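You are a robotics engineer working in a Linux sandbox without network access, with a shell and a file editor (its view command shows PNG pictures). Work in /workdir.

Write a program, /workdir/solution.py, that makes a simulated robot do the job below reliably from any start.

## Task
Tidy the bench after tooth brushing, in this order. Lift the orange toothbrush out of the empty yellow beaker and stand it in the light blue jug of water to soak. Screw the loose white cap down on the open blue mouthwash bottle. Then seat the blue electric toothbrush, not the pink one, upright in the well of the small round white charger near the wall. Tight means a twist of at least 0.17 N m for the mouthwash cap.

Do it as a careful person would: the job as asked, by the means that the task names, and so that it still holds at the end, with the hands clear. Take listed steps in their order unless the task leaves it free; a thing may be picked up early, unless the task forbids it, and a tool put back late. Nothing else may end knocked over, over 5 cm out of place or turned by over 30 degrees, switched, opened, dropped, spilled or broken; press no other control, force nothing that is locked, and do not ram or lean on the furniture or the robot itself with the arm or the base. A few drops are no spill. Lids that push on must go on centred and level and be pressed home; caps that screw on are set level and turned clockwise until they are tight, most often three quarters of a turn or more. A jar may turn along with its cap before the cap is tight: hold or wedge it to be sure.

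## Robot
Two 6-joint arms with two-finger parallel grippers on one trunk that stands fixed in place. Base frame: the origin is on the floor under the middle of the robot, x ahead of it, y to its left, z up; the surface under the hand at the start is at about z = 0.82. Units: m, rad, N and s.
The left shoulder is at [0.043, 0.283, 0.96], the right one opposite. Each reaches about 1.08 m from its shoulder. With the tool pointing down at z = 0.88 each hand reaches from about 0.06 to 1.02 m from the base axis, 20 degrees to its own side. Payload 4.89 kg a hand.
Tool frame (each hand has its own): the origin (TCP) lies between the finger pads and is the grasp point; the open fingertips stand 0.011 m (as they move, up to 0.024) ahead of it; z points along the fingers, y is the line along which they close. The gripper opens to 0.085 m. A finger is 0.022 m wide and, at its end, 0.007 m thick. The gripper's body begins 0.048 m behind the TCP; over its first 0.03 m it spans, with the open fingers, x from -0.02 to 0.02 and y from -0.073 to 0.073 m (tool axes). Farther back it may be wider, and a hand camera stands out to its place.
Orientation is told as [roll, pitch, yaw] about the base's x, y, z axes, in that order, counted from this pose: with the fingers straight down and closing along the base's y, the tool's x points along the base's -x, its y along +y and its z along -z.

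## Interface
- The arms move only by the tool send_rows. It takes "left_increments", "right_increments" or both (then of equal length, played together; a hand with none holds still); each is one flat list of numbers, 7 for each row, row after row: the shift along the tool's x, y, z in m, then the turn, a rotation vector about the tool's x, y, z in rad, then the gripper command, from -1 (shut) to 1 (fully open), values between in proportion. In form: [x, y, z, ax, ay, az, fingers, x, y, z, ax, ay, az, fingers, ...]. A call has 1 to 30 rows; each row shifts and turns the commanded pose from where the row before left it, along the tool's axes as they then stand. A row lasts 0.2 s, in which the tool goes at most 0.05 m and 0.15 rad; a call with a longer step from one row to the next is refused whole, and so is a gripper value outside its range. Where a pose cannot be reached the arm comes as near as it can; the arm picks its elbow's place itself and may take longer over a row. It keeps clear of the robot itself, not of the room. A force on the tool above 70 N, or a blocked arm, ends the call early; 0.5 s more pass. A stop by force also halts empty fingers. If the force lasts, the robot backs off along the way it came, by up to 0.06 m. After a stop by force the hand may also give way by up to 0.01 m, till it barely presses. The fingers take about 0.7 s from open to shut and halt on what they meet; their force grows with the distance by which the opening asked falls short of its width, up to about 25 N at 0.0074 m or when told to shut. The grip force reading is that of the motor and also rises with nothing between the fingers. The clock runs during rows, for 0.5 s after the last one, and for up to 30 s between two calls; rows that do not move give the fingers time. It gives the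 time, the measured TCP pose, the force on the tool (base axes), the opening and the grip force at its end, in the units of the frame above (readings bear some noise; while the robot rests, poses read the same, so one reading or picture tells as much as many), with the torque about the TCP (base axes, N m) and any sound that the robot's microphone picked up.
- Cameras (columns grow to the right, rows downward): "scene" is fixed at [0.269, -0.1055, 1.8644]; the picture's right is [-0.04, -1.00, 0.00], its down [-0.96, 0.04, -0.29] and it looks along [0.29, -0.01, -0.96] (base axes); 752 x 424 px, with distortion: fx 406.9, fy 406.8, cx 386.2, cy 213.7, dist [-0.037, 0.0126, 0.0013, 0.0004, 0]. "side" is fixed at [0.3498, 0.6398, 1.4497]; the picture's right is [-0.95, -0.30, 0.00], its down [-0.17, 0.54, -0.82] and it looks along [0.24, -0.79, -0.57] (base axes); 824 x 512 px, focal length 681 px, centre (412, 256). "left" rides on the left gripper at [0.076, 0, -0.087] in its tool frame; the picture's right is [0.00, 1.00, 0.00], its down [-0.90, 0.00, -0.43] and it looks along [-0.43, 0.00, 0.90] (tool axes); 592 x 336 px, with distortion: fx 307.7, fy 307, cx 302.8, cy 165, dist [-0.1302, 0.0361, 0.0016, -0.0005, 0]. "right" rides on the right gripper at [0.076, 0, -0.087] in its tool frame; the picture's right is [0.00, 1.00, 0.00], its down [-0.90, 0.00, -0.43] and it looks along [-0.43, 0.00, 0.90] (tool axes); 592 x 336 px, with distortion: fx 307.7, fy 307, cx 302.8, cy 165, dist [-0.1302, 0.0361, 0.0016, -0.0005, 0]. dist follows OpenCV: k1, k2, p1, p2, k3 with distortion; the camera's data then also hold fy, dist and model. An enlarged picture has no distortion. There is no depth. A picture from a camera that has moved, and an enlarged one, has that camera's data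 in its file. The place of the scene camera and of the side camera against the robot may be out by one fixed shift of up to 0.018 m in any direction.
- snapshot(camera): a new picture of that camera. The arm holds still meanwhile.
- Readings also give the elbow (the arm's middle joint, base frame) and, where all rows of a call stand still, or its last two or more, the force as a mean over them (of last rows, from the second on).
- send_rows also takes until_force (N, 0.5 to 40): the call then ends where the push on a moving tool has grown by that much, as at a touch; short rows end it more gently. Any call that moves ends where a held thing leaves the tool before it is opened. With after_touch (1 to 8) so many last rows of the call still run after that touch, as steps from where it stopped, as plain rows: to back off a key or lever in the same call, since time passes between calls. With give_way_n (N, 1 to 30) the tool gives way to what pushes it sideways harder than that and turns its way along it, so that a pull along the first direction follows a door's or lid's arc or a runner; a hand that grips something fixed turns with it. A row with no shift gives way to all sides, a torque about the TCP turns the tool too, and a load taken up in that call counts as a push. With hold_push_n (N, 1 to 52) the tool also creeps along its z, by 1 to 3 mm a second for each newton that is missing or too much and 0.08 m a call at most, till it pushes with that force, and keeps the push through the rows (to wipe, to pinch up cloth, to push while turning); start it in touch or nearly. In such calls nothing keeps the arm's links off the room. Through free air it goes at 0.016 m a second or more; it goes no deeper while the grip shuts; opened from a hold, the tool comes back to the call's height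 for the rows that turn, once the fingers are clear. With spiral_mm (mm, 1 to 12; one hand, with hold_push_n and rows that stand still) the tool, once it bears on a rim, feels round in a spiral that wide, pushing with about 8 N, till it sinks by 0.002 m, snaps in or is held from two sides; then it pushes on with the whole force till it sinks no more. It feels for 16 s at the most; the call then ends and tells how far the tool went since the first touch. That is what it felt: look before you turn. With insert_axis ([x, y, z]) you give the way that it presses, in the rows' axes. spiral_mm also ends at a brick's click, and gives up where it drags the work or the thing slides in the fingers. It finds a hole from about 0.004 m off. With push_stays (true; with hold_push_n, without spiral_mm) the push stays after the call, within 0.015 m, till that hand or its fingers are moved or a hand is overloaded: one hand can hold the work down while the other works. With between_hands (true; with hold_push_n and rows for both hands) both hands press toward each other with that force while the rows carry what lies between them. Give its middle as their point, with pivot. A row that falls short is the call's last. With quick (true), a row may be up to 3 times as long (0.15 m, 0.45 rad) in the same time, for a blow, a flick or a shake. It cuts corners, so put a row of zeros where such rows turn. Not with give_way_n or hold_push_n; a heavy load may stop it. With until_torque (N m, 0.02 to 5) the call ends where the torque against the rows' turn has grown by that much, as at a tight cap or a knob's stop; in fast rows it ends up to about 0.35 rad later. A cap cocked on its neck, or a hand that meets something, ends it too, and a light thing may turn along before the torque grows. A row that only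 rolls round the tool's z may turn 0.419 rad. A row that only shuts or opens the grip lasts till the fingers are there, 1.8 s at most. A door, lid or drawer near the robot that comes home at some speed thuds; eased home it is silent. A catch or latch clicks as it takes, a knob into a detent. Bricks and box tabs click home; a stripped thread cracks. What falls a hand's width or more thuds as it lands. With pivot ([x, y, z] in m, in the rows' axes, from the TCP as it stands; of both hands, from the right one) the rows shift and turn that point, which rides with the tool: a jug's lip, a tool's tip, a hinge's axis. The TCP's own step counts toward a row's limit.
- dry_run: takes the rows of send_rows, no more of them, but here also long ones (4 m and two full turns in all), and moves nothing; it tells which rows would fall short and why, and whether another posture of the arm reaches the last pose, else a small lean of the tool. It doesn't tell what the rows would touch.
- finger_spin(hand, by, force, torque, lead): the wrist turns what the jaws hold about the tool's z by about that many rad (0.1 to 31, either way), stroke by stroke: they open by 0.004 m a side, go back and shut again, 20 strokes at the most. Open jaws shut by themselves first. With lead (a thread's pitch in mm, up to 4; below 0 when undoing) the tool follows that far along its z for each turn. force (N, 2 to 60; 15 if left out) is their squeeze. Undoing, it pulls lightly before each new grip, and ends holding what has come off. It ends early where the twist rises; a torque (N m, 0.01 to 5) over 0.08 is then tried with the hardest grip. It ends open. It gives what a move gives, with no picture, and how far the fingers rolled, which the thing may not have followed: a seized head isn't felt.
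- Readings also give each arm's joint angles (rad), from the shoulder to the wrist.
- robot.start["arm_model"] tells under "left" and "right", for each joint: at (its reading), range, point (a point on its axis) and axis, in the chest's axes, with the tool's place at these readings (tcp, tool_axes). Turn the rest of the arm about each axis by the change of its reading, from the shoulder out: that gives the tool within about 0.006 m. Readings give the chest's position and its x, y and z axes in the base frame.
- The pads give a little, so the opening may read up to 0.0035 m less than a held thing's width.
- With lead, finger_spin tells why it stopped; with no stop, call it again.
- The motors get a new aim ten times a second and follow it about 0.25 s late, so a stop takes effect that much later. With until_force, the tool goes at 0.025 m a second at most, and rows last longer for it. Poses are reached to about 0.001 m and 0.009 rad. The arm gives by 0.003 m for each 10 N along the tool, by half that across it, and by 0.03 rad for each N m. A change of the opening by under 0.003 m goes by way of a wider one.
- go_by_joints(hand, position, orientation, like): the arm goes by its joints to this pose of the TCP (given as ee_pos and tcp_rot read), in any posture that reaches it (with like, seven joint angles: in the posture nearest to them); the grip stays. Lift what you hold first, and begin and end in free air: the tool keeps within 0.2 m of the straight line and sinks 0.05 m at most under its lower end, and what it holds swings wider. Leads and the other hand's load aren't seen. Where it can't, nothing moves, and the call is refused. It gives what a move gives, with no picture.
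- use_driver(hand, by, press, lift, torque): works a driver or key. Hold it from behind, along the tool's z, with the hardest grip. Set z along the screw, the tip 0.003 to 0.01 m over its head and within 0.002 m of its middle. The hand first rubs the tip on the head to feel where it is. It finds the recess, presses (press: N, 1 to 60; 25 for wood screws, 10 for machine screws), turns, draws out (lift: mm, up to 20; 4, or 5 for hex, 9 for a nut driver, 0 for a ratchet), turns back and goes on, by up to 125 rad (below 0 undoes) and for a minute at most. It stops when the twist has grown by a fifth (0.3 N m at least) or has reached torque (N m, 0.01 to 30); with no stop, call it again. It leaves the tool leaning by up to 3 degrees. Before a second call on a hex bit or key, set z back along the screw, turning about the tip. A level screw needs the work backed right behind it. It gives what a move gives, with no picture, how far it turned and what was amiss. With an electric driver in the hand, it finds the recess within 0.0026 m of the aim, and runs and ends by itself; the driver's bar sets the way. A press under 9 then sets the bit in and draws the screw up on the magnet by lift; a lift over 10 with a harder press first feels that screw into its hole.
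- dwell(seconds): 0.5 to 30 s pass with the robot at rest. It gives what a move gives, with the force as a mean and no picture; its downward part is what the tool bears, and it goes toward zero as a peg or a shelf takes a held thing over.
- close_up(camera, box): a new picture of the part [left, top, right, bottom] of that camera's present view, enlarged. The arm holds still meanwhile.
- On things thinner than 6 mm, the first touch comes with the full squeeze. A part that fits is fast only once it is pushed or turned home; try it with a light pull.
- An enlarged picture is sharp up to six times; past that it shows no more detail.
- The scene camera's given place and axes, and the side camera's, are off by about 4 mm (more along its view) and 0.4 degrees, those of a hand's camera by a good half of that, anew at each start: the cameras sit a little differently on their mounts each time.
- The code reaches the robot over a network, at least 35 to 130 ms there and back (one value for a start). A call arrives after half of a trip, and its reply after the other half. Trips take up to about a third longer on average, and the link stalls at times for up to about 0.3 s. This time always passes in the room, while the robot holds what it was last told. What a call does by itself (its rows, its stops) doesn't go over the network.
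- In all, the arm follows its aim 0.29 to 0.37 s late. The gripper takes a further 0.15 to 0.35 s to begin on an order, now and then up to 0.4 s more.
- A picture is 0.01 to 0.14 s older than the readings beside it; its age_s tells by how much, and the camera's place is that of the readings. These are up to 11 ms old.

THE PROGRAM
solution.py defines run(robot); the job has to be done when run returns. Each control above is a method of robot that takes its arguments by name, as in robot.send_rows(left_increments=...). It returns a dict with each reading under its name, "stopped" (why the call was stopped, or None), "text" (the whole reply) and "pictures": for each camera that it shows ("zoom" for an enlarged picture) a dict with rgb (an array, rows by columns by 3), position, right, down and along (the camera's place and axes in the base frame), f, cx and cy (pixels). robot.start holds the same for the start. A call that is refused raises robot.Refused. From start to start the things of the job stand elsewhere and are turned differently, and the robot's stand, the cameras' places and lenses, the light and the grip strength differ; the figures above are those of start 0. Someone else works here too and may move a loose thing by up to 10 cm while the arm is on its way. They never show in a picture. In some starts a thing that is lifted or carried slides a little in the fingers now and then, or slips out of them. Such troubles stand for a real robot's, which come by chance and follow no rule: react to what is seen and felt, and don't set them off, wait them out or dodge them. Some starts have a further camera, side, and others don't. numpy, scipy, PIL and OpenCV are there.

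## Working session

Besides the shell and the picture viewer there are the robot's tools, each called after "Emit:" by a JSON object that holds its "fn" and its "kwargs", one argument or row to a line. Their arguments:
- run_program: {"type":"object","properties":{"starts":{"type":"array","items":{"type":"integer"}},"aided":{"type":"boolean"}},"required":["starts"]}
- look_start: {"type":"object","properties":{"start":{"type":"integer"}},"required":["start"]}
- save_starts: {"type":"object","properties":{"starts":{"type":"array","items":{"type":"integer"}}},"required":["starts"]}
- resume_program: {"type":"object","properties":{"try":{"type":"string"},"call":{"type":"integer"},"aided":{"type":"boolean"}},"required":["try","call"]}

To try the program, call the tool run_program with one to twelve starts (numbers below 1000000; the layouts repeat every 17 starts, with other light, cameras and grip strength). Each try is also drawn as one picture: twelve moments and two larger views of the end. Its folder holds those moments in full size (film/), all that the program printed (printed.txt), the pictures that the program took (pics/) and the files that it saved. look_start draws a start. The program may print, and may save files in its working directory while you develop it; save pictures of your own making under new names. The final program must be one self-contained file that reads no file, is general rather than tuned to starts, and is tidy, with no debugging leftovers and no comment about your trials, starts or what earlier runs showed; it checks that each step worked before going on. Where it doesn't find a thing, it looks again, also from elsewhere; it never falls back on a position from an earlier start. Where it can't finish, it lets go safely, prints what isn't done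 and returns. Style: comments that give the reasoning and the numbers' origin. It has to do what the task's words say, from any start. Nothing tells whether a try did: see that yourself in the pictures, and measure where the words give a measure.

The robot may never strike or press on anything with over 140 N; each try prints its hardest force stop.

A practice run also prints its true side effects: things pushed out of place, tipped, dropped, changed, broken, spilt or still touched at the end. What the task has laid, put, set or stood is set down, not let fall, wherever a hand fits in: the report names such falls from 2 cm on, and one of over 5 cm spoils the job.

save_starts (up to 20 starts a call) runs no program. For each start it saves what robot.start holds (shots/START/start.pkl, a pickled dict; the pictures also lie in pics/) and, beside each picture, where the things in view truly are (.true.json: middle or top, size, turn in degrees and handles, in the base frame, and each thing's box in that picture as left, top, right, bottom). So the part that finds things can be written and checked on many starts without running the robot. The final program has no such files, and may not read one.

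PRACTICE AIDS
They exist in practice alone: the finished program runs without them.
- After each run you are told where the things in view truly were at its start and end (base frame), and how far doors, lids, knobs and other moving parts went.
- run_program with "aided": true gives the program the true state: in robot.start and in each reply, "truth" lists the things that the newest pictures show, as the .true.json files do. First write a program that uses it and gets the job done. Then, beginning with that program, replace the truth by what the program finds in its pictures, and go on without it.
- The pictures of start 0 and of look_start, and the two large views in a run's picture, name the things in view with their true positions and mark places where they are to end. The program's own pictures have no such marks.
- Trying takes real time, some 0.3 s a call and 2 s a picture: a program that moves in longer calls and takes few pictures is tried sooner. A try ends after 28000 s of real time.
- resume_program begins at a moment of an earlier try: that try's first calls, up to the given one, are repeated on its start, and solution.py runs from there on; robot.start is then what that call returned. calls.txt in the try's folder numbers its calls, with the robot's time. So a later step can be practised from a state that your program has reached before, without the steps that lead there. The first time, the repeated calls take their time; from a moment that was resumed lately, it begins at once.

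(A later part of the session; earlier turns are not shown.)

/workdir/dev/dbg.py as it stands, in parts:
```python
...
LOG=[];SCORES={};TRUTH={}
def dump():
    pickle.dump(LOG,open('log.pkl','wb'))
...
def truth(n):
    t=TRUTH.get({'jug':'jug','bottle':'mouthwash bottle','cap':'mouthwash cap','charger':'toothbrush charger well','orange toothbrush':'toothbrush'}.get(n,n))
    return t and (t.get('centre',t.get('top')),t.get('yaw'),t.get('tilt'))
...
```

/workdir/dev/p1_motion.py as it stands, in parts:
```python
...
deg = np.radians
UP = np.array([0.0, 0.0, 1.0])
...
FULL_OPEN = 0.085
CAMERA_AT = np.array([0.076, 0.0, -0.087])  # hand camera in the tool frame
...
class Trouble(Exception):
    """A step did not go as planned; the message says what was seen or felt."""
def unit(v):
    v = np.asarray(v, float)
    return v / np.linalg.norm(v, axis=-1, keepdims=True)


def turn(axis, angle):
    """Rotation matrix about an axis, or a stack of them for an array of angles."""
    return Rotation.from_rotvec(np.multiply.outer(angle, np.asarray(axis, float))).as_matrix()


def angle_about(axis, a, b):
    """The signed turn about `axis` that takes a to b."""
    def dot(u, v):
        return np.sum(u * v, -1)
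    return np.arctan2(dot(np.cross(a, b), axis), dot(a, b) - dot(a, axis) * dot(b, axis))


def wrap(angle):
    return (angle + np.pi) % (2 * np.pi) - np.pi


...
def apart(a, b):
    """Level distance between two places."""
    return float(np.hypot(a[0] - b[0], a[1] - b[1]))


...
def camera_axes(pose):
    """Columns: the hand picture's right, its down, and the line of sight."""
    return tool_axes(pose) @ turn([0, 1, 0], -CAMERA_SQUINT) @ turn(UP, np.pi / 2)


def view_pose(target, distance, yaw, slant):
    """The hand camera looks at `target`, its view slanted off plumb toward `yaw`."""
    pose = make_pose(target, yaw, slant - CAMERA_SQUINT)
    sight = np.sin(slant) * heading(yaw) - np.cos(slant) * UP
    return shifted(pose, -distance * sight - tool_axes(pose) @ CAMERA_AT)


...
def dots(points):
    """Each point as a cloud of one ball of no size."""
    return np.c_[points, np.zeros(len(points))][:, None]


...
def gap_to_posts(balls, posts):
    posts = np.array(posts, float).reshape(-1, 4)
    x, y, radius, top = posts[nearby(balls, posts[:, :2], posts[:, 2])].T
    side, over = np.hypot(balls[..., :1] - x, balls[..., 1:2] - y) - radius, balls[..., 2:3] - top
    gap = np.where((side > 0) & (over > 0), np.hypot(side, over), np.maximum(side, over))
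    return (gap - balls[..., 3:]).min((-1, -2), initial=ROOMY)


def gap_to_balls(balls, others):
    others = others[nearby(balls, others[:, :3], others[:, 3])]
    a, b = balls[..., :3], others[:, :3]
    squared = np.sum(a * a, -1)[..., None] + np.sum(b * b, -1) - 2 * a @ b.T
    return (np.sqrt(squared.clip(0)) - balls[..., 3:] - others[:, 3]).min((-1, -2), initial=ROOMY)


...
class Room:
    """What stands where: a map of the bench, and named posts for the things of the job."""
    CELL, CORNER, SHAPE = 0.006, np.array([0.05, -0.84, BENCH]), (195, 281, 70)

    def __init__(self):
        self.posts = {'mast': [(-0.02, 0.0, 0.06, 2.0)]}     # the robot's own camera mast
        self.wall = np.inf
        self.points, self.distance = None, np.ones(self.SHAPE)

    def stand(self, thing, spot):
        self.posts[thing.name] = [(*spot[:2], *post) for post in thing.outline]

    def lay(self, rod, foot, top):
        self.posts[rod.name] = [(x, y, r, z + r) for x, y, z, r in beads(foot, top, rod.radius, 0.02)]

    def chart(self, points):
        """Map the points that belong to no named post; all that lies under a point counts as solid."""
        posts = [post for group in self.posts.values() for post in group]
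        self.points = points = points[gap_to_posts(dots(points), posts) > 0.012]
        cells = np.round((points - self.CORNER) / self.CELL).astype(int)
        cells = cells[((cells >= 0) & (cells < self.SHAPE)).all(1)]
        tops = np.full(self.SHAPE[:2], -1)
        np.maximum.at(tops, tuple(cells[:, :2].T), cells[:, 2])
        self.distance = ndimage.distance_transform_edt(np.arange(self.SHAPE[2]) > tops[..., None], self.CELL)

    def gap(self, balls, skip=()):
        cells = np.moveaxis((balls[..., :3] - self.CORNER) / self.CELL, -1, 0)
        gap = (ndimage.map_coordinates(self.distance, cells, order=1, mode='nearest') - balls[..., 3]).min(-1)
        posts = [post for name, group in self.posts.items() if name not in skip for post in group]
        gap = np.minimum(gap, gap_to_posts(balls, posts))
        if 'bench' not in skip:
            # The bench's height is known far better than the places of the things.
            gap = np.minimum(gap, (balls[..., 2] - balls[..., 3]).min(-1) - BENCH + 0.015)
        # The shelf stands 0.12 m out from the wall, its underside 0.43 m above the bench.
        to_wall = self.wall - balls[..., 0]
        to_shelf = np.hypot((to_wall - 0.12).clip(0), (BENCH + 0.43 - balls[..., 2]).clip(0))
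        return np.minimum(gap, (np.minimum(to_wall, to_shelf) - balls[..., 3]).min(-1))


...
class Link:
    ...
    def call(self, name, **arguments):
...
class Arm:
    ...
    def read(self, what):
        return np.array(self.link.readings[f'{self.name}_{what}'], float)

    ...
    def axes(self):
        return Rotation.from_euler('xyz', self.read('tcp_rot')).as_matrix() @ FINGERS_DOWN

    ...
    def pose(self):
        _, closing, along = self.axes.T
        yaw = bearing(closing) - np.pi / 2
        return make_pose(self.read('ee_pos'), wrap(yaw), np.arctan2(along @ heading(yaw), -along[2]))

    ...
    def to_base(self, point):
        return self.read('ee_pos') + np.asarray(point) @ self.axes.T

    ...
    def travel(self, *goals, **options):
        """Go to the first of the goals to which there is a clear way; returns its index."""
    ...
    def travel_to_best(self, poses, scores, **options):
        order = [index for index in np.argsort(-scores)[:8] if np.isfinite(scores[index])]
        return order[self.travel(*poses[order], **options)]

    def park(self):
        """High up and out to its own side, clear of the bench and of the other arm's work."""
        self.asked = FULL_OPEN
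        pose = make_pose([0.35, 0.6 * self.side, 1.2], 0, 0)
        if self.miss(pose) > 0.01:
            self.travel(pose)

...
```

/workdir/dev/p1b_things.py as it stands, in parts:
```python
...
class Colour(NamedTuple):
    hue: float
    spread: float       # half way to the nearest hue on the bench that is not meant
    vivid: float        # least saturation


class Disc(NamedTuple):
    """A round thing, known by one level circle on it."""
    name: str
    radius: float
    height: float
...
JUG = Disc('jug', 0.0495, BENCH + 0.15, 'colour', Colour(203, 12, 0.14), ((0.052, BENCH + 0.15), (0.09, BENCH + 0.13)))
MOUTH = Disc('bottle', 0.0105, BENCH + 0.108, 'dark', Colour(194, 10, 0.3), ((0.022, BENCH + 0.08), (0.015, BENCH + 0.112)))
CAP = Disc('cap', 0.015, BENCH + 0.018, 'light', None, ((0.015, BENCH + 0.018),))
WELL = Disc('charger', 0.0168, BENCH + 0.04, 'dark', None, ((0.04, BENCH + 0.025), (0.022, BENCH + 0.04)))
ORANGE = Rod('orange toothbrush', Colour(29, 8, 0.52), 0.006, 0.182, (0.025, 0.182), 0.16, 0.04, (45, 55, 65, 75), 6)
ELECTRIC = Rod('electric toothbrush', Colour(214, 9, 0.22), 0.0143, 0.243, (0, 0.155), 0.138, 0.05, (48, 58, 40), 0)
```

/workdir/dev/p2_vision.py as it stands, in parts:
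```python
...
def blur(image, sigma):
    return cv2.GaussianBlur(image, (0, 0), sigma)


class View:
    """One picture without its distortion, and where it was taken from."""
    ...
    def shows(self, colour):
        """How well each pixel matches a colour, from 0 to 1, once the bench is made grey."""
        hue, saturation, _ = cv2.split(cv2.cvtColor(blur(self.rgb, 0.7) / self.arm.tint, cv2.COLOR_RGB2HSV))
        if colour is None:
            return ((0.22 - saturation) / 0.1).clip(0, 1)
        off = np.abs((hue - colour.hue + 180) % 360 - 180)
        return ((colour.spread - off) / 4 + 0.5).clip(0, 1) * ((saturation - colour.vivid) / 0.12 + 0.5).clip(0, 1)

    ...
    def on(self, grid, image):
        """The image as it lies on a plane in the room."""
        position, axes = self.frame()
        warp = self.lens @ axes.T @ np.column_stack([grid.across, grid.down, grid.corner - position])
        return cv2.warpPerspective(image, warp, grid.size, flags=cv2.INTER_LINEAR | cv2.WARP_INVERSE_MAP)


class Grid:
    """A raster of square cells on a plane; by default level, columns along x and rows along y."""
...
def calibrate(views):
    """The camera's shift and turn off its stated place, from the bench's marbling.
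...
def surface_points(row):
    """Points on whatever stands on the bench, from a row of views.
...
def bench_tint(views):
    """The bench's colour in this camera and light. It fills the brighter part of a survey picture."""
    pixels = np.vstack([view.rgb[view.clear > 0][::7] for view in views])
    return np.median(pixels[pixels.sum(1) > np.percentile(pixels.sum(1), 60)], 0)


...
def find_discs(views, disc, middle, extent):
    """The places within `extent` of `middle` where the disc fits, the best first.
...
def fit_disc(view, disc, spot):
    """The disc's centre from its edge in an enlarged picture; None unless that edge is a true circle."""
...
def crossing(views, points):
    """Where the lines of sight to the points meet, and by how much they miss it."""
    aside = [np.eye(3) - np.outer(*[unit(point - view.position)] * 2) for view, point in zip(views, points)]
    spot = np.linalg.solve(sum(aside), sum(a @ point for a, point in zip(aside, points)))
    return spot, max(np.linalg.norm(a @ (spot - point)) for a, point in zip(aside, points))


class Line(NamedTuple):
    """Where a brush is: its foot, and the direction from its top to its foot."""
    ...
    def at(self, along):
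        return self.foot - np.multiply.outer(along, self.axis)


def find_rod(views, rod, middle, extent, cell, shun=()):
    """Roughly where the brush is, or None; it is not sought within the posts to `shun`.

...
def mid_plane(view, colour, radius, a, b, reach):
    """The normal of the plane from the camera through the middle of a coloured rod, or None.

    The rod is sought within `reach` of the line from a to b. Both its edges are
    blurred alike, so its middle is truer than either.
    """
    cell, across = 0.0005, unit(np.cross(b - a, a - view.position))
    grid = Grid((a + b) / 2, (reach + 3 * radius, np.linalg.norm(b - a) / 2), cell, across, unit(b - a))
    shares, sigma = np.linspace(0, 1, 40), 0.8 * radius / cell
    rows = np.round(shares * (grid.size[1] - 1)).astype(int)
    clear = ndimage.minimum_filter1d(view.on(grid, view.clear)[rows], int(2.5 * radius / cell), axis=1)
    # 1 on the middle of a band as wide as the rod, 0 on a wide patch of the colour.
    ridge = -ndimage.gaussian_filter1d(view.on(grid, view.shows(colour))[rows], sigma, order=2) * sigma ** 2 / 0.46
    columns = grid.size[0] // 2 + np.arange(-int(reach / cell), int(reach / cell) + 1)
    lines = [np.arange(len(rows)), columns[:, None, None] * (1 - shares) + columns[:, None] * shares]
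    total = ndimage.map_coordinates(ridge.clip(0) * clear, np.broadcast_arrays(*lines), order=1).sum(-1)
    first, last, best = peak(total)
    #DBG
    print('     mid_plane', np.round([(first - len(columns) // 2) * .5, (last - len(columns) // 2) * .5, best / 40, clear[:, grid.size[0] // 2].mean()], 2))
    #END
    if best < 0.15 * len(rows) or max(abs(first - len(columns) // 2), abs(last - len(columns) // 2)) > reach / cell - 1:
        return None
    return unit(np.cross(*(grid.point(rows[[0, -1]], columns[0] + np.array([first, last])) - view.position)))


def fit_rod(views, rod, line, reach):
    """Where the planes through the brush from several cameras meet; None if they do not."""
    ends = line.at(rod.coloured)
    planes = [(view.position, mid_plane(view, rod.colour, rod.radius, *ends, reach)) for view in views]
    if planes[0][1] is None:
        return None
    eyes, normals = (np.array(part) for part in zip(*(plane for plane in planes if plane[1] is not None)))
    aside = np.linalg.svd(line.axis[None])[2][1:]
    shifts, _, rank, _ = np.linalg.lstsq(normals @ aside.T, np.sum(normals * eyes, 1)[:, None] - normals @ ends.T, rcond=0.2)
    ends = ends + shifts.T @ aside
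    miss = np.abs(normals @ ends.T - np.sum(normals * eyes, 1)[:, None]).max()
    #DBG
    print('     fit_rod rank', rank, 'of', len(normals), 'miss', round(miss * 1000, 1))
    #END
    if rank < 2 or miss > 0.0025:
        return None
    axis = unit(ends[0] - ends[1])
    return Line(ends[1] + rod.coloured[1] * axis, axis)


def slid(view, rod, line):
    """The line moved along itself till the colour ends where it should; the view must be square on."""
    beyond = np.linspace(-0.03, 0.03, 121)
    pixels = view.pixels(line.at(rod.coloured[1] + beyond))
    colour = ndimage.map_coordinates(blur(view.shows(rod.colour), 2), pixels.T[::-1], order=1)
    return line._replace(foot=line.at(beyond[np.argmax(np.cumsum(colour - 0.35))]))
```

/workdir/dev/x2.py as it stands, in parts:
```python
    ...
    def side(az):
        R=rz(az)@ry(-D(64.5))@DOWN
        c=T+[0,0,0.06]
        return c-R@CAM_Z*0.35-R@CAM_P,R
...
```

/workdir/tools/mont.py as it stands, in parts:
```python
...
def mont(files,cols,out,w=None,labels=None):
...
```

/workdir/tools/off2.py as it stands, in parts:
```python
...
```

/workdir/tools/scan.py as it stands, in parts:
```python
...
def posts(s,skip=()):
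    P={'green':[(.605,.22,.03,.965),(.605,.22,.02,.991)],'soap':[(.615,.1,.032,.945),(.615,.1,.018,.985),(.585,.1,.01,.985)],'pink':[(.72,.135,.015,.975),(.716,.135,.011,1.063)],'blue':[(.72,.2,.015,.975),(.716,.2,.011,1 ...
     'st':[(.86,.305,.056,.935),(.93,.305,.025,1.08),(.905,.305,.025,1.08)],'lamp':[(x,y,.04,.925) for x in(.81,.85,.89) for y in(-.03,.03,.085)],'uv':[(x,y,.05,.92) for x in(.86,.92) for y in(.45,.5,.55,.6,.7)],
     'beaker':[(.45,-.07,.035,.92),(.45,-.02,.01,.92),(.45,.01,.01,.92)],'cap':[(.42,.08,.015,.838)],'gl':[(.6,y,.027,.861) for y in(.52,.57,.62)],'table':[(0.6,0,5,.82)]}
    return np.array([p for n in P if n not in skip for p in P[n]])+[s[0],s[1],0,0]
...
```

```bash
cd /workdir && cat tools/off2.py tools/lg.py tools/pr.sh tools/build.py /tmp/t5.py /tmp/t6.py; nproc; free -g; tail -40 solution.py
```

```text
import pickle,sys,time,re,os
os.environ.setdefault('OMP_NUM_THREADS','1')
src=''.join(open(f'/workdir/dev/{n}.py').read() for n in('p1_motion','dbg','p1b_things','p2_vision','p3_sight','p4_job'))
exec(compile(src,'dev','exec'))
def load(run):
    """job rebuilt from the first survey of a run"""
    log=pickle.load(open(f'/workdir/runs/{run}/log.pkl','rb'))
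    n=int(run.split('start')[1])%17
    class Rb:
        start=pickle.load(open(f'/workdir/shots/{n}/start.pkl','rb'));Refused=KeyError
    job=Job(Rb);job.link.readings=dict(Rb.start)
    for a in job.arms:
        e=[e for e in log if e.get('arm')==a.name][-1];a.mount,a.tint=e['mount'],e['tint']
    return job,log
def view_of(job,e):
    return View(e['picture'],job.arms[e['arm']=='right'],e['balls'])
def put(job,arm,pose,width=.085):
    r=job.link.readings;r[f'{arm.name}_ee_pos']=pose[:3];r[f'{arm.name}_width']=width
    r[f'{arm.name}_tcp_rot']=Rotation.from_matrix(tool_axes(pose)@FINGERS_DOWN).as_euler('xyz')
"""lg.py RUN PATTERN [COLS WIDTH]: montage of logged pictures whose callers match"""
import sys,pickle,re,numpy as np
sys.path.insert(0,'/workdir/tools');from mont import mont
ims=[];labs=[]
for run in sys.argv[1].split(','):
    log=pickle.load(open(f'/workdir/runs/{run}/log.pkl','rb'))
    for i,e in enumerate(log):
        if 'picture' in e and re.search(sys.argv[2],f"#{i} "+' '.join(e['by'])):
            ims.append(np.ascontiguousarray(np.asarray(e['picture']['rgb'])[...,2::-1]));labs.append(f"{run[-7:]} #{i} {e['arm'][0]} {e['by'][-1]} t{e['t']:.0f}")
print(len(ims));mont(ims[:24],int(sys.argv[3]) if len(sys.argv)>3 else 3,'/workdir/m.png',int(sys.argv[4]) if len(sys.argv)>4 else 520,labs)
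#!/bin/bash
# pr.sh RUN: printed.txt without the survey moves
grep -v -E 'travel to \[ ?0\.(371|667|47 ) |^  File|^    [~^a-z].*[~^]$' /workdir/runs/$1/printed.txt | cut -c1-${2:-220}
"""build.py [final]: concatenate the parts into solution.py"""
import sys,re
s=''.join(open(f'/workdir/dev/{n}.py').read() for n in('p1_motion','dbg','p1b_things','p2_vision','p3_sight','p4_job'))
if 'final' in sys.argv: s=re.sub(r'^ *#DBG\n.*?^ *#END\n','',s,flags=re.S|re.M)
open('/workdir/solution.py','w').write(s);compile(s,'solution.py','exec');print(s.count('\n'),'lines')
exec(open('/workdir/tools/off2.py').read())
for run in ('010_start9','010_start0','010_start4','010_start7'):
    job,log=load(run)
    P=[(i,e) for i,e in enumerate(log) if 'picture' in e and e['by'][-1]=='rod']
    groups=[]
    for i,e in P:
        if groups and i-groups[-1][-1][0]==1: groups[-1].append((i,e))
        else: groups.append([(i,e)])
    for g in groups:
        if len(g)<3: continue
        es=[e for _,e in g[-3:]];rod,n=(ORANGE,'toothbrush') if es[0]['arm']=='right' else (ELECTRIC,'electric toothbrush')
        c=np.array(es[-1]['truth'][n]['centre']);V=[view_of(job,e) for e in es]
        t=time.process_time();l=find_rod(V,rod,c,.2,.003);t1=time.process_time()
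        if l is None: print(run,'none');continue
        f=fit_rod(V,rod,l,.025)
        print(run,rod.name,'true',c,'rough',l.at([0,rod.length]).ravel(),'fit',f and f.at([0,rod.length]).ravel(),round(t1-t,1),round(time.process_time()-t1,1))
        nx=log[g[-1][0]+1]
        if f and nx.get('by',[''])[-1]=='stand_brush':
            v=view_of(job,nx);f2=fit_rod([v,*V],rod,f,.008)
            print('   pregrasp',f2 and slid(v,rod,f2).at([0,rod.length]).ravel())
exec(open('/workdir/tools/off2.py').read())
sys.path.insert(0,'/workdir/tools');from mont import mont
ims=[]
for run,arm in (('010_start9','right'),('010_start0','right'),('010_start4','right'),('010_start0','left')):
    job,log=load(run)
    P=[e for i,e in enumerate(log) if 'picture' in e and e['by'][-1]=='rod' and e['arm']==arm][:3]
    rod,n=(ORANGE,'toothbrush') if arm=='right' else (ELECTRIC,'electric toothbrush')
    for e in P:
        v=view_of(job,e);c=np.array(e['truth'][n]['centre'])
        a,b=(c+[0,-.091,-.004],c+[0,.091,-.004]) if rod is ORANGE else (c-[0,0,.1215],c+[0,0,.05])
        ac=unit(np.cross(b-a,a-v.position));g=Grid((a+b)/2,(.1,.022),.0004,unit(b-a),ac)
        im=v.on(g,v.rgb)[...,::-1].astype(np.uint8);m=cv2.cvtColor((v.on(g,v.shows(rod.colour))*255).astype(np.uint8),cv2.COLOR_GRAY2BGR);m[m.shape[0]//2]=(0,0,255)
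        ims.append(np.vstack([im,m]))
mont(ims,3,'/workdir/m.png',501)
2
               total        used        free      shared  buff/cache   available
Mem:               3           0           3           0           0           3
Swap:              0           0           0
        #DBG
        print('  hold', holder.name, len(way), way[0][:3], np.degrees(way[0][3:]), way[-1][:3], np.degrees(way[-1][3:]), 'first', np.degrees(first), 'time', round(time.time() - t0, 1))
        #END
        turner.park()
        holder.asked = 0.07
        holder.travel(backed(way[0], 0.06))
        shoulder = [np.array([*mouth[:2], BENCH + height]) for height in (0.055, 0.07)]
        if not still_there(self.sight.picture(holder), MOUTH.colour, *shoulder, BOTTLE_RADIUS):
            raise Trouble('the bottle has been moved')
        holder.move(way[0], step=0.012)
        self.take(holder, 'bottle', (0.039, 0.047), np.array([[*mouth[:2], BENCH + 0.05, BOTTLE_RADIUS]]))
        neck = holder.to_tool(mouth)
        self.carry_bottle(holder, way)
        self.sight.note(MOUTH, holder.to_base(neck))
        mouth = self.sight.disc(turner, MOUTH)
        self.pick_cap(turner, first)
        self.screw_cap(turner, mouth, first)
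        self.sight.spots['bottle'] = [np.array([*mouth[:2], SHUT_CAP.height])]
        self.sight.disc(turner, SHUT_CAP)
        turner.park()
        self.carry_bottle(holder, way[::-1])
        self.sight.note(MOUTH, holder.to_base(neck))
        self.release(holder, 0.07)



def run(robot):
    job=Job(robot);self=job.sight
    note_truth(robot.start)
    self.arms[0].park()
    for arm in self.arms[::-1]:
        def shot(x, y, z, yaw, slant):
            arm.move(view_pose(np.array([x, y * arm.side, z]), 0, deg(yaw), deg(slant)))
            return self.picture(arm)
        stations = np.arange(0.48, -0.01, -0.08)
        front = [shot(0.3, y, 1.33, 0, 22) for y in stations]
        back = [shot(0.58, y, 1.33, 0, 33) for y in stations[::-1]]
        turned = [shot(0.45, y, 1.28, yaw * arm.side, 15) for y, yaw in ((0.4, -70), (0.15, 70))]
        arm.park()
    dump()
```

View /workdir/start0/pics/000_side.png

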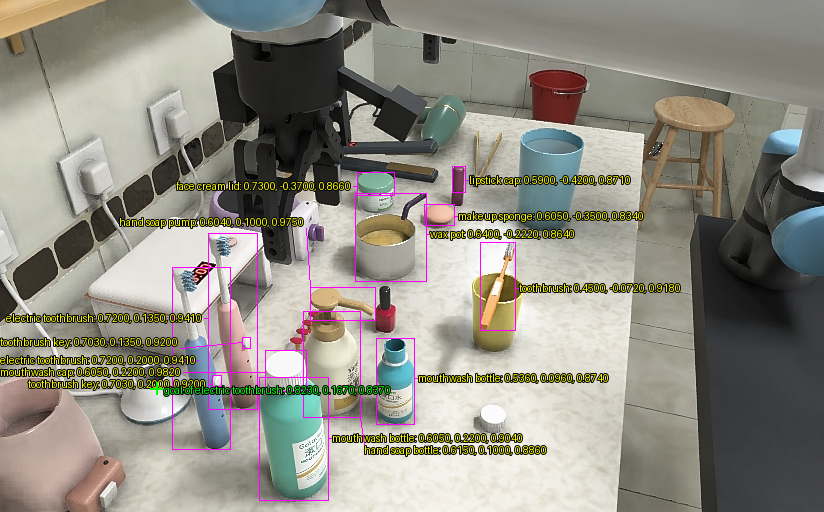

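```bash
cd /workdir && cat tools/summ.py tools/mont.py; python3 tools/summ.py | cut -c1-250 | head -40; ls runs/010_start0 runs/010_start0/film; ls shots/0 shots/0/pics
```

```text
import json,glob,pickle,sys
for s in map(int,sys.argv[1:]):
    d=pickle.load(open(f'shots/{s}/start.pkl','rb'))
    print('==',s,list(d['pictures']),d['left_ee_pos'],d['right_ee_pos'],d['chest position'], {c:(p['rgb'].shape[:2],p['f']) for c,p in d['pictures'].items()}, d['pictures']['scene']['position'], d['pictures'].get('side',{}).get('position'))
    seen=set()
    for f in sorted(glob.glob(f'shots/{s}/pics/*.true.json')):
        for t in json.load(open(f))['things']:
            k=(t['name'],tuple(t.get('centre',t.get('top'))))
            if k in seen: continue
            seen.add(k)
            if any(w in t['name'] for w in ['tooth','mouth','jug','beaker','cap']) and 'key' not in t['name'] and 'lipst' not in t['name']:
                print('  ',t['name'],k[1],t.get('size'),t.get('yaw'),t.get('tilt'),t.get('foot_top_z'))
import sys,cv2,numpy as np
def mont(files,cols,out,w=None,labels=None):
    ims=[cv2.imread(f) if isinstance(f,str) else f for f in files]
    if w is None: w=ims[0].shape[1]
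    ims=[cv2.resize(i,(w,int(i.shape[0]*w/i.shape[1])),interpolation=cv2.INTER_AREA if w<i.shape[1] else cv2.INTER_CUBIC) for i in ims]
    h=max(i.shape[0] for i in ims)
    rows=(len(ims)+cols-1)//cols
    M=np.zeros((rows*h,cols*w,3),np.uint8)
    for k,i in enumerate(ims):
        i=i.copy()
        l=labels[k] if labels else (files[k][-32:] if isinstance(files[k],str) else str(k))
        cv2.putText(i,l,(3,14),0,0.45,(0,0,0),3);cv2.putText(i,l,(3,14),0,0.45,(0,255,255),1)
        M[k//cols*h:k//cols*h+i.shape[0],k%cols*w:k%cols*w+w]=i
    cv2.imwrite(out,M)
if __name__=='__main__':
    mont(sys.argv[4:],int(sys.argv[2]),sys.argv[1],int(sys.argv[3]))
runs/010_start0:
calls.txt
film
film.png
log.pkl
pics
printed.txt
solution.py

runs/010_start0/film:
00_0s.png
01_25s.png
02_55s.png
03_79s.png
04_136s.png
05_165s.png
06_249s.png
07_295s.png
08_400s.png
09_520s.png
10_618s.png
11_774s.png
shots/0:
pics
start.pkl

shots/0/pics:
000_left.json
000_left.png
000_left.true.json
000_right.json
000_right.png
000_right.true.json
000_scene.json
000_scene.png
000_scene.true.json
000_side.json
000_side.png
000_side.true.json
```

```bash
cd /workdir && python3 - <<'EOF'
import re
p=open('dev/p2_vision.py').read()
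old=p[p.index('def fit_rod'):]
new='''def fit_rod(views, rod, line, reach):
    """Where the planes through the brush from several cameras meet; None if they do not."""
    ends, eyes = line.at(rod.coloured), np.array([view.position for view in views])
    normals = [mid_plane(view, rod.colour, rod.radius, *ends, reach) for view in views]
    if any(normal is None for normal in normals):
        return None
    normals, aside = np.array(normals), np.linalg.svd(line.axis[None])[2][1:]
    shifts, _, rank, _ = np.linalg.lstsq(normals @ aside.T, np.sum(normals * eyes, 1)[:, None] - normals @ ends.T, rcond=0.2)
    ends = ends + shifts.T @ aside
    miss = np.abs(normals @ ends.T - np.sum(normals * eyes, 1)[:, None]).max()
    #DBG
    print('     fit_rod rank', rank, 'of', len(normals), 'miss', round(miss * 1000, 1))
    #END
    if rank < 2 or miss > 0.002:
        return None
    axis = unit(ends[0] - ends[1])
    line = Line(ends[1] + rod.coloured[1] * axis, axis)
    return line.slid(overhang(min(views, key=lambda view: abs(unit(ends[1] - view.position) @ axis)), rod, line))


def overhang(view, rod, line):
    """How much farther up the line the brush's colour goes than it should."""
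    beyond = np.linspace(-0.03, 0.03, 121)
    pixels = view.pixels(line.at(rod.coloured[1] + beyond))
    colour = ndimage.map_coordinates(blur(view.shows(rod.colour.paled), 2), pixels.T[::-1], order=1)
    return beyond[np.argmax(np.cumsum(colour - 0.35))]
'''
p=p.replace(old,new)
p=p.replace("view.on(grid, view.shows(colour))[rows]","view.on(grid, view.shows(colour.paled))[rows]")
p=p.replace('''        return self.foot - np.multiply.outer(along, self.axis)
''','''        return self.foot - np.multiply.outer(along, self.axis)

    def slid(self, along):
        return self._replace(foot=self.at(along))
''')
open('dev/p2_vision.py','w').write(p)
p=open('dev/p1b_things.py').read()
p=p.replace('''    vivid: float        # least saturation
''','''    vivid: float        # least saturation

    @property
    def paled(self):
        """Gloss pales a face that is turned to the light; once a thing is found, such faces count too."""
        return self._replace(vivid=0.6 * self.vivid)
''')
open('dev/p1b_things.py','w').write(p)
EOF
cat > dev/p3_sight.py <<'EOF'


# ---------------------------------------------------------------------------
# Looking
# ---------------------------------------------------------------------------
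HEADINGS = deg(np.arange(-180, 180, 15))


class Sight:
    """Takes the cameras where they see, and keeps the room's map up to date."""

    def __init__(self, link, room, arms):
        self.link, self.room, self.arms = link, room, arms
        self.spots = {}             # for each thing, where it may be, the likeliest first

    def picture(self, arm, spot=None, extent=None):
        """A picture from where the arm stands, enlarged on `extent` around `spot` if that is given."""
        box, balls = None, np.vstack([arm.balls, arm.other.balls])
        if spot is not None:
            lens, eye = self.link.robot.start['pictures'][arm.name], arm.to_base(CAMERA_AT)
            balls = balls[np.linalg.norm(balls[:, :3] - eye, axis=1) < np.linalg.norm(spot - eye)]
            local = (spot - eye) @ camera_axes(arm.pose)
            flat = local[:2] / local[2]
            middle = [lens['cx'], lens['cy']] + lens['f'] * flat * (1 + lens['dist'][0] * flat @ flat)
            size = np.array(lens['rgb'].shape[1::-1])
            # Enlarging shows no more detail past six times.
            half = size * max(1.15 * lens['f'] * extent / local[2] / size[1], 1 / 12)
            if half[1] < size[1] / 2.5:
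                middle = middle.clip(half, size - half)
                box = np.round([*(middle - half), *(middle + half)]).astype(int).tolist()
        if box:
            picture = self.link.call('close_up', camera=arm.name, box=box)['pictures']['zoom']
        else:
            picture = self.link.call('snapshot', camera=arm.name)['pictures'][arm.name]
        #DBG
        LOG.append(dict(arm=arm.name, picture=picture, balls=balls, spot=spot, pose=arm.pose, mount=arm.mount, tint=arm.tint, truth=dict(TRUTH), by=[f.name for f in __import__('traceback').extract_stack()[-5:-1]], t=self.link.readings['t']))
        #END
        return View(picture, arm, balls)

    # ----- the whole bench -----
    def sweep(self, arm):
        """Two rows of views over the arm's half of the bench, and two with the hand turned."""
        def shot(x, y, z, yaw, slant):
            arm.travel(view_pose(np.array([x, y * arm.side, z]), 0, deg(yaw), deg(slant)))
            return self.picture(arm)
        arm.other.park()
        arm.park()
        # From 0.5 m up, a row over the front of the bench and one over its middle see all
        # of it, up to the wall. Steps of 0.08 m keep neighbours alike enough to match.
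        stations = np.arange(0.48, -0.01, -0.08)
        front = [shot(0.3, y, 1.33, 0, 22) for y in stations]
        back = [shot(0.58, y, 1.33, 0, 33) for y in stations[::-1]]
        turned = [shot(0.45, y, 1.28, yaw * arm.side, 15) for y, yaw in ((0.4, -70), (0.15, 70))]
        return front, back, turned

    def survey(self, things):
        """Look over the whole bench, find the things roughly, and map the rest."""
        views, points = [], []
        for arm in self.arms[::-1]:
            front, back, turned = self.sweep(arm)
            if arm.tint is None:
                arm.tint, arm.mount = bench_tint(front), calibrate(front[1::2] + turned)
            views += front[::2] + back[::2] + turned
            points += [surface_points(front), surface_points(back)]
        points = np.vstack(points)
        self.room.reset(points)

        def solid(disc, spot):      # a true disc has points at its own height, and few above
            heights = points[np.hypot(*(points - spot)[:, :2].T) < disc.radius + 0.008, 2] - disc.height
            return np.sum(np.abs(heights) < 0.007) > max(50, np.sum(heights > 0.02))
        whole = np.array([0.65, 0.0]), (0.45, 0.7)
        for thing in things:
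            if isinstance(thing, Disc):
                spots = [spot for spot in find_discs(views, thing, *whole) if solid(thing, spot)][:3]
                if spots:
                    self.room.stand(thing, spots[0])
            else:
                line = find_rod(views, thing, *whole, 0.004, self.blue_things())
                spots = [] if line is None else [line.at(np.mean(thing.coloured))]
            self.spots[thing.name] = spots
            #DBG
            print('  survey', thing.name, [(s.round(3).tolist(), SCORES.get(tuple(s))) for s in self.spots[thing.name]], truth(thing.name))
            #END
        self.room.chart()
        #DBG
        print('  wall', self.room.wall); LOG.append(dict(points=points.astype(np.float32)))
        #END

    def blue_things(self):
        """The posts of the things whose colour is near that of the electric brush."""
        return [post for disc in (JUG, MOUTH) for post in self.room.posts.get(disc.name, [])[:1]]

    def known(self, thing):
        if not self.spots.get(thing.name):
            raise Trouble(f'the {thing.name} is not to be seen')
        return self.spots[thing.name][0]

    def nearest_arm(self, thing):
        return self.arms[int(self.known(thing)[1] < 0)]

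    # ----- one thing -----
    def approach(self, arm, thing, spot, radius, distance, wish):
        """Aim the camera at the spot from about that distance, with a clear view of `radius` around it.

        `wish` scores the lines of sight: 1 outweighs a narrow place, or a view that is partly hidden.
        """
        arm.asked = FULL_OPEN
        choices = np.array(list(itertools.product(distance + np.array([0, 0.06, 0.13]), HEADINGS,
                                                  deg([4, 14, 24, 34, 44, 56, 68]))))
        poses = np.array([view_pose(spot, *choice) for choice in choices])
        sights = camera_axes(poses)[:, :, 2]
        scores = wish(sights) - 1.5 * (choices[:, 0] - distance)
        scores -= 0.03 * np.abs(wrap(poses[:, 3] - arm.pose[3])) + 0.1 * np.linalg.norm(poses[:, :3] - arm.pose[:3], axis=1)
        shares = np.linspace(0.1, 0.85, 25)[:, None]
        cones = np.concatenate([spot - shares * (choices[:, :1] * sights)[:, None],
                                np.broadcast_to(radius * (1 - shares), (len(poses), len(shares), 1))], 2)
        hidden = np.minimum(self.room.gap(cones, (thing.name, 'bench')), gap_to_balls(cones, arm.other.balls))
        gaps = arm.gaps(poses)
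        scores += 20 * gaps.clip(max=0.03) + 40 * hidden.clip(max=0.002)
        arm.travel_to_best(poses, np.where(gaps > 0.01, scores, -np.inf))

    @staticmethod
    def new_side(spot, slant, earlier):
        """The wish for a view slanted so many degrees off plumb, and well away from the earlier ones."""
        def wish(sights):
            between = [np.arccos((sights @ unit(spot - view.position)).clip(-1, 1)) for view in earlier]
            return (-0.4 * np.abs(np.arccos(-sights[:, 2]) - deg(slant))
                    - sum(3 * (deg(1.3 * slant) - angle).clip(0) for angle in between))
        return wish

    def spot_disc(self, arm, disc, guess):
        """The disc as seen from where the arm stands: the view, and its centre or None.

        It is first sought where it was, then as far off as someone may have moved it.
        """
        disc = disc._replace(height=guess[2])
        for extent in (0.012, 0.115):
            view = self.picture(arm, guess, disc.radius + extent)
            for spot in find_discs([view], disc, guess, extent)[:2]:
                if extent > 0.1 or apart(spot, guess) > 0.008:
                    view = self.picture(arm, spot, disc.radius + 0.012)
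                centre = fit_disc(view, disc, spot)
                if centre is not None:
                    return view, centre
        return view, None

    def disc(self, arm, disc):
        """The disc's centre, from two enlarged pictures taken from different sides."""
        for rank, guess in enumerate(self.spots.get(disc.name, [])):
            tried, sightings = [], []
            for _ in range(2 if rank else 4):
                self.approach(arm, disc, guess, disc.radius, 0.2 + 2 * disc.radius,
                              self.new_side(guess, 8 if disc is JUG else 20, tried))
                view, centre = self.spot_disc(arm, disc, guess)
                tried.append(view)
                if centre is None:
                    continue
                for other_view, other_centre in sightings:
                    spot, miss = crossing([other_view, view], [other_centre, centre])
                    #DBG
                    print('  disc', disc.name, arm.name, spot, 'miss', round(miss * 1000, 2), truth(disc.name))
                    #END
                    if miss < 0.001 + disc.radius / 30 and abs(spot[2] - disc.height) < 0.003 + disc.radius / 4:
                        return self.note(disc, spot)
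                sightings.append((view, centre))
                guess = centre
        raise Trouble(f'the {disc.name} is not to be seen')

    def note(self, disc, spot):
        self.spots[disc.name] = [spot]
        self.room.stand(disc, spot)
        return spot

    def still_there(self, arm, disc):
        """Whether the disc is where it was; one slanting view is good to about 2 mm."""
        known = self.known(disc)
        centre = self.spot_disc(arm, disc, known)[1]
        #DBG
        print('  still', disc.name, centre, known, truth(disc.name))
        #END
        return centre is not None and apart(centre, known) < 0.002 + disc.radius / 10

    def rod(self, arm, rod):
        """Where a brush stands or lies, from three sides whose views agree."""
        guess, views = self.known(rod), []
        while len(views) < 6:
            self.approach(arm, rod, guess + 0.02 * UP, 0.005, 0.28, self.new_side(guess, 40, views[-3:]))
            views.append(self.picture(arm))
            for pair in itertools.combinations(views[-4:-1], 2):
                line = find_rod([*pair, views[-1]], rod, guess, 0.16, 0.003, self.blue_things())
                line = line and fit_rod([*pair, views[-1]], rod, line, 0.025)
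                if line:
                    #DBG
                    print('  rod', rod.name, line.at([0, rod.length / 2, rod.length]).ravel(), truth(rod.name))
                    #END
                    self.spots[rod.name] = [line.at(np.mean(rod.coloured))]
                    self.room.lay(rod, *line.at([0, rod.length]))
                    self.room.chart()
                    if apart(self.known(rod), guess) > 0.04:
                        raise Trouble(f'the {rod.name} has been moved')    # and perhaps what it lies on
                    return line
        raise Trouble(f'the {rod.name} is not to be seen')

    def held(self, arm, rod, line):
        """Where a held brush is: it can slide and pivot between the pads.

        The hand's own camera looks along those pads and cannot tell, so the other hand looks from the side.
        """
        closing, middle, own, tried = arm.axes[:, 1], line.at(np.mean(rod.coloured)), self.picture(arm), []
        for _ in range(3):
            self.approach(arm.other, rod, middle, 0.02, 0.3,
                          lambda sights: 1.5 * np.abs(sights @ closing) + self.new_side(middle, 20, tried)(sights))
            tried.append(self.picture(arm.other, middle, 0.13))
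            for pivot in deg([0, 25, -25, 50, -50]):
                axis = turn(closing, pivot) @ line.axis
                found = fit_rod([own, tried[-1]], rod, Line(line.at(rod.grip) + rod.grip * axis, axis), 0.045)
                # Whatever else has the colour does not pass between the pads.
                if found and np.linalg.norm(np.cross(found.foot - line.at(rod.grip), found.axis)) < 0.018:
                    #DBG
                    print('  held', rod.name, 'foot moved', (found.foot - line.foot) * 1000, 'turned', np.degrees(angle_about(closing, line.axis, found.axis)).round(1), 'mid', found.at(rod.length / 2), truth(rod.name))
                    #END
                    return found
        raise Trouble(f'the {rod.name} is not to be seen in the hand')
EOF
python3 - <<'EOF'
p=open('/workdir/dev/p1_motion.py').read()
old=p[p.index("    def __init__(self):\n        self.posts"):p.index("    def stand(self, thing")]
new='''    def __init__(self):
        self.posts, self.points = {}, np.zeros((0, 3))
        self.wall, self.distance = np.inf, np.ones(self.SHAPE)

    def reset(self, points):
        """Begin anew with the points of a survey; the farthest of them lie on the wall."""
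        self.posts, self.points = {}, points
        self.wall = np.median(points[points[:, 0] > np.percentile(points[:, 0], 99.5) - 0.04, 0])

'''
p=p.replace(old,new)
p=p.replace('''    def chart(self, points):''','''    def chart(self):''').replace("self.points = points = points[gap_to_posts(dots(points), posts) > 0.012]","self.points = points = self.points[gap_to_posts(dots(self.points), posts) > 0.012]")
p=p.replace("posts = [post for name, group in self.posts.items() if name not in skip for post in group]\n        gap = np.minimum(gap, gap_to_posts(balls, posts))","posts = [post for name, group in self.posts.items() if name not in skip for post in group]\n        gap = np.minimum(gap, gap_to_posts(balls, [self.MAST, *posts]))")
p=p.replace("(195, 281, 70)\n","(195, 281, 70)\n    MAST = (-0.02, 0.0, 0.06, 2.0)          # the robot's own camera mast\n")
open('/workdir/dev/p1_motion.py','w').write(p)
EOF
cat > /tmp/sv.py <<'EOF'
exec(open('/workdir/tools/off2.py').read())
import glob,json,io,contextlib
for n in map(int,sys.argv[1:]):
    run=[os.path.basename(r) for r in glob.glob(f'/workdir/runs/01[01]_start{n}')][0]
    job,log=load(run)
    for a in job.arms: a.mount,a.tint=np.zeros(6),None
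    V=[view_of(job,e) for e in log[:32]]
    job.sight.sweep=lambda arm:(lambda v:(v[:7],v[7:14],v[14:]))(V[:16] if arm.name=='right' else V[16:])
    TRUTH.clear();TRUTH.update(log[31]['truth'])
    t=time.process_time();o=io.StringIO()
    with contextlib.redirect_stdout(o): job.sight.survey((JUG,MOUTH,CAP,WELL,ORANGE,ELECTRIC))
    print('==',n,round(time.process_time()-t),'s wall',round(job.room.wall,3))
    for name,s in job.sight.spots.items():
        tr=truth(name)
        print('   ',name[:8],[(round(apart(x,tr[0])*1000) if tr else x.round(3).tolist(),SCORES.get(tuple(x))) for x in s],end='')
    print(flush=True)
    pickle.dump(dict(points=LOG[-1]['points'],spots=job.sight.spots,truth=dict(TRUTH),cal=[(a.mount,a.tint) for a in job.arms]),open(f'/workdir/out/sv{n}.pkl','wb'))
    LOG.clear()
EOF
(python3 /tmp/sv.py 0 1 2 3 4 5 6 7 > /tmp/a.txt 2>&1 &  python3 /tmp/sv.py 8 9 10 11 12 13 14 16 > /tmp/b.txt 2>&1; wait); cat /tmp/a.txt /tmp/b.txt
```

```text
== 0 42 s wall 1.045
    jug [(3, 0.86)]    bottle [(1, 0.95)]    cap [(1, 0.93), (955, 0.63), (650, 0.49)]    charger [(1, 0.9), (590, 0.64), (548, 0.58)]    orange t [(9, None)]    electric [(1, None)]
== 1 41 s wall 1.045
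    jug [(7, 0.75)]    bottle [(1, 0.97), (670, 0.33)]    cap [(1, 0.94), (576, 0.75)]    charger [(1, 0.88), (541, 0.62), (577, 0.59)]    orange t [(10, None)]    electric [(2, None)]
== 2 39 s wall 1.097
    jug [(3, 0.87)]    bottle [(0, 0.98)]    cap [(1, 0.93), (590, 0.49), (589, 0.46)]    charger [(0, 0.91)]    orange t [(40, None)]    electric [(2, None)]
== 3 40 s wall 0.996
    jug [(2, 0.87)]    bottle [(1, 0.54), (745, 0.42), (751, 0.36)]    cap [(1, 0.96), (578, 0.8)]    charger [(1, 0.93), (528, 0.63), (478, 0.61)]    orange t [(15, None)]    electric [(2, None)]
== 4 43 s wall 1.095
    jug [(4, 0.88)]    bottle [(1, 0.98), (454, 0.4), (511, 0.34)]    cap [(1, 0.94), (576, 0.76), (493, 0.57)]    charger [(1, 0.9), (597, 0.63), (562, 0.6)]    orange t [(8, None)]    electric [(1, None)]
== 5 41 s wall 1.098
    jug [(2, 0.79)]    bottle [(0, 0.97), (404, 0.32)]    cap [(1, 0.94), (483, 0.53)]    charger [(0, 0.95), (589, 0.57)]    orange t [(27, None)]    electric [(1, None)]
== 6 34 s wall 1.045
    jug [(6, 0.79)]    bottle [(1, 0.98)]    cap [(1, 0.93), (953, 0.64)]    charger [(3, 0.67), (527, 0.64), (542, 0.6)]    orange t [(9, None)]    electric [(1, None)]
== 7 34 s wall 1.099
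    jug [(3, 0.84)]    bottle [(1, 0.98)]    cap [(0, 0.94), (955, 0.69), (770, 0.52)]    charger [(1, 0.7), (528, 0.59)]    orange t [(9, None)]    electric [(1, None)]
== 8 42 s wall 1.048
    jug [(1, 0.87)]    bottle [(1, 0.99)]    cap [(0, 0.92)]    charger [(2, 0.88)]    orange t [(8, None)]    electric [(1, None)]
== 9 41 s wall 1.101
    jug [(8, 0.7)]    bottle [(0, 0.98), (634, 0.34)]    cap [(1, 0.93), (449, 0.57), (589, 0.51)]    charger [(0, 0.94), (577, 0.6)]    orange t [(62, None)]    electric [(2, None)]
== 10 39 s wall 1.046
    jug [(1, 0.85)]    bottle [(1, 0.98)]    cap [(0, 0.96), (575, 0.81), (954, 0.63)]    charger [(0, 0.94), (601, 0.6)]    orange t [(59, None)]    electric [(0, None)]
== 11 40 s wall 1.046
    jug [(1, 0.85)]    bottle [(2, 0.98)]    cap [(1, 0.93), (575, 0.79), (954, 0.61)]    charger [(1, 0.86), (583, 0.68)]    orange t [(26, None)]    electric [(1, None)]
== 12 43 s wall 1.043
    jug [([0.484, -0.195, 0.97], 0.83)]    bottle [(1, 0.99)]    cap [(1, 0.94), (956, 0.63)]    charger [(1, 0.92)]    orange t [(57, None)]    electric [(1, None)]
== 13 42 s wall 1.046
    jug [(3, 0.89)]    bottle [(1, 0.98)]    cap [(1, 0.92)]    charger [(2, 0.94), (596, 0.65), (554, 0.58)]    orange t [(60, None)]    electric [(1, None)]
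== 14 35 s wall 1.098
    jug [(1, 0.88)]    bottle [(1, 0.98)]    cap [(0, 0.94), (952, 0.64), (451, 0.57)]    charger [(0, 0.96), (581, 0.57)]    orange t [(9, None)]    electric [(0, None)]
== 16 33 s wall 1.098
    jug [(4, 0.86)]    bottle [(1, 0.98), (427, 0.4), (427, 0.38)]    cap [(1, 0.94), (485, 0.52), (376, 0.51)]    charger [(1, 0.91), (598, 0.63), (562, 0.58)]    orange t [(9, None)]    electric [(1, None)]
```

```bash
cd /workdir && cat > /tmp/t7.py <<'EOF'
exec(open('/workdir/tools/off2.py').read())
import matplotlib; 
EOF
python3 -c "import matplotlib; print(matplotlib.__version__)"; cat > /tmp/t7.py <<'EOF'
exec(open('/workdir/tools/off2.py').read())
sys.path.insert(0,'/workdir/tools');from mont import mont
ims=[]
for run,arm in (('010_start9','right'),('010_start0','right'),('010_start4','right'),('010_start7','right'),('010_start0','left'),('010_start4','left')):
    job,log=load(run)
    P=[e for i,e in enumerate(log) if 'picture' in e and e['by'][-1]=='rod' and e['arm']==arm][:3]
    rod,n=(ORANGE,'toothbrush') if arm=='right' else (ELECTRIC,'electric toothbrush')
    for e in P:
        v=view_of(job,e);c=np.array(e['truth'][n]['centre'])
        a,b=(c+[0,-.091,-.004],c+[0,.091,-.004]) if rod is ORANGE else (c-[0,0,.1215],c+[0,0,.1215])
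        ac=unit(np.cross(b-a,a-v.position));g=Grid((a+b)/2,(.13,2.2*rod.radius),.0005,unit(b-a),ac)
        m=v.on(g,v.shows(rod.colour.paled))
        w=m.sum(0)*.5; s=(np.arange(len(w))-len(w)//2)*.0005+rod.length/2
        print(run[4:],arm[0],' '.join(f'{x:2.0f}' for x in np.interp(np.arange(-.005,rod.length+.012,.0075 if rod is ORANGE else .01),s,w)))
        im=v.on(g,v.rgb)[...,::-1].astype(np.uint8);m=cv2.cvtColor((m*255).astype(np.uint8),cv2.COLOR_GRAY2BGR)
        ims.append(np.vstack([im,m]))
mont(ims[:12],3,'/workdir/m1.png',521);mont(ims[12:],3,'/workdir/m2.png',521)
cv2.imwrite('/workdir/m.png',np.vstack([cv2.imread('/workdir/m1.png'),cv2.imread('/workdir/m2.png')]))
EOF
python3 /tmp/t7.py
```

```text
start9 r  0  0  0  0  3  9  5  4  2  3  3  5  6  1  2  2  4 11 11 10 10 10 11 13 10  9  0
start9 r  0  1  1  2  4  9  6  6  6  7  6  7 12  5  5  4  5 14 12 13 13 12 12 11 11  5  0
start9 r  0  4  3  3  3  4  3  3  3  4  4  4  5  5  4  5  5  5 12 12 12 12 11 11 11  7  0
start0 r  0  3  3  3  3  7  7  7  7  7  6  6 12  8  5  5  6 11 15 15 14 14 13 13 13  8  0
start0 r  0  0  0  0  6  8  5  5  6  7  7  7 12  4  4  5  5 15 14 13 13 15 14 12 11  7  0
start0 r  0  4  3  4  4  5  5  4  4  6  6  6  6  6  5  5  6  6  4  5  7  9 10 11 11  3  0
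start4 r  0 11  0  0  0  5  5  6  6  7  7  7 12 12  3  3  3  4 12 12 12 11 10 10 12 11  0
start4 r  0  3  3  3  4  6  5  5  5  6  7  6  6  5  4  5  5  5  4  4  4  5  6  7  9  1  0
start4 r  0  0  0  0  2  9  5  6  5  6  6  7 11  2  3  4  5 14 13 12 12 12 12 12 11  6  0
start7 r  0  0  0  0 10  6  6  6  6  7  7  9 13  4  5  6  6 15 14 14 14 13 13 12 12  0  0
start7 r  0  4  4  3  7  7  6  6  7  7  7  7 12  5  5  5  6 14 16 16 14 14 13 13 13  3  0
start7 r  0 11  3  4  3  7  7  9  8  6  6  6 12 13  4  5  6  6 14 14 13 13 13 12 12 11  0
start0 l 26 26 27 27 28 28 28 28 28 28 29 29 27 26 24 22  7  0  0  0  0  0  0  6  8  0
start0 l 27 28 28 28 29 29 28 29 17 28 29 30 29 27 25 23 11  0  0  0  0  0  3  5  7  0
start0 l  0  0  0  0  0  0  1 12 13 14 15 16 15 15 14 10 13 15 16 15  0  0  0 11 10  0
start4 l 27 28 28 28 29 29 29 29 26 32 32 32 30 27 26 25 13  0  0  0  0  0  7  8  7  0
start4 l  5  7  8 10 11 13 22 23 23 23 23 23 22 21 11 23 12  0  0  0  0  0  0 11 11  6
start4 l 22 23 24 25 25 25 26 27 27 27 28 28 27 26 24 18 12  9  2  0  0  0  0  7 10 10Traceback (most recent call last):
  File "<string>", line 1, in <module>
    import matplotlib; print(matplotlib.__version__)
    ^^^^^^^^^^^^^^^^^
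ModuleNotFoundError: No module named 'matplotlib'
```

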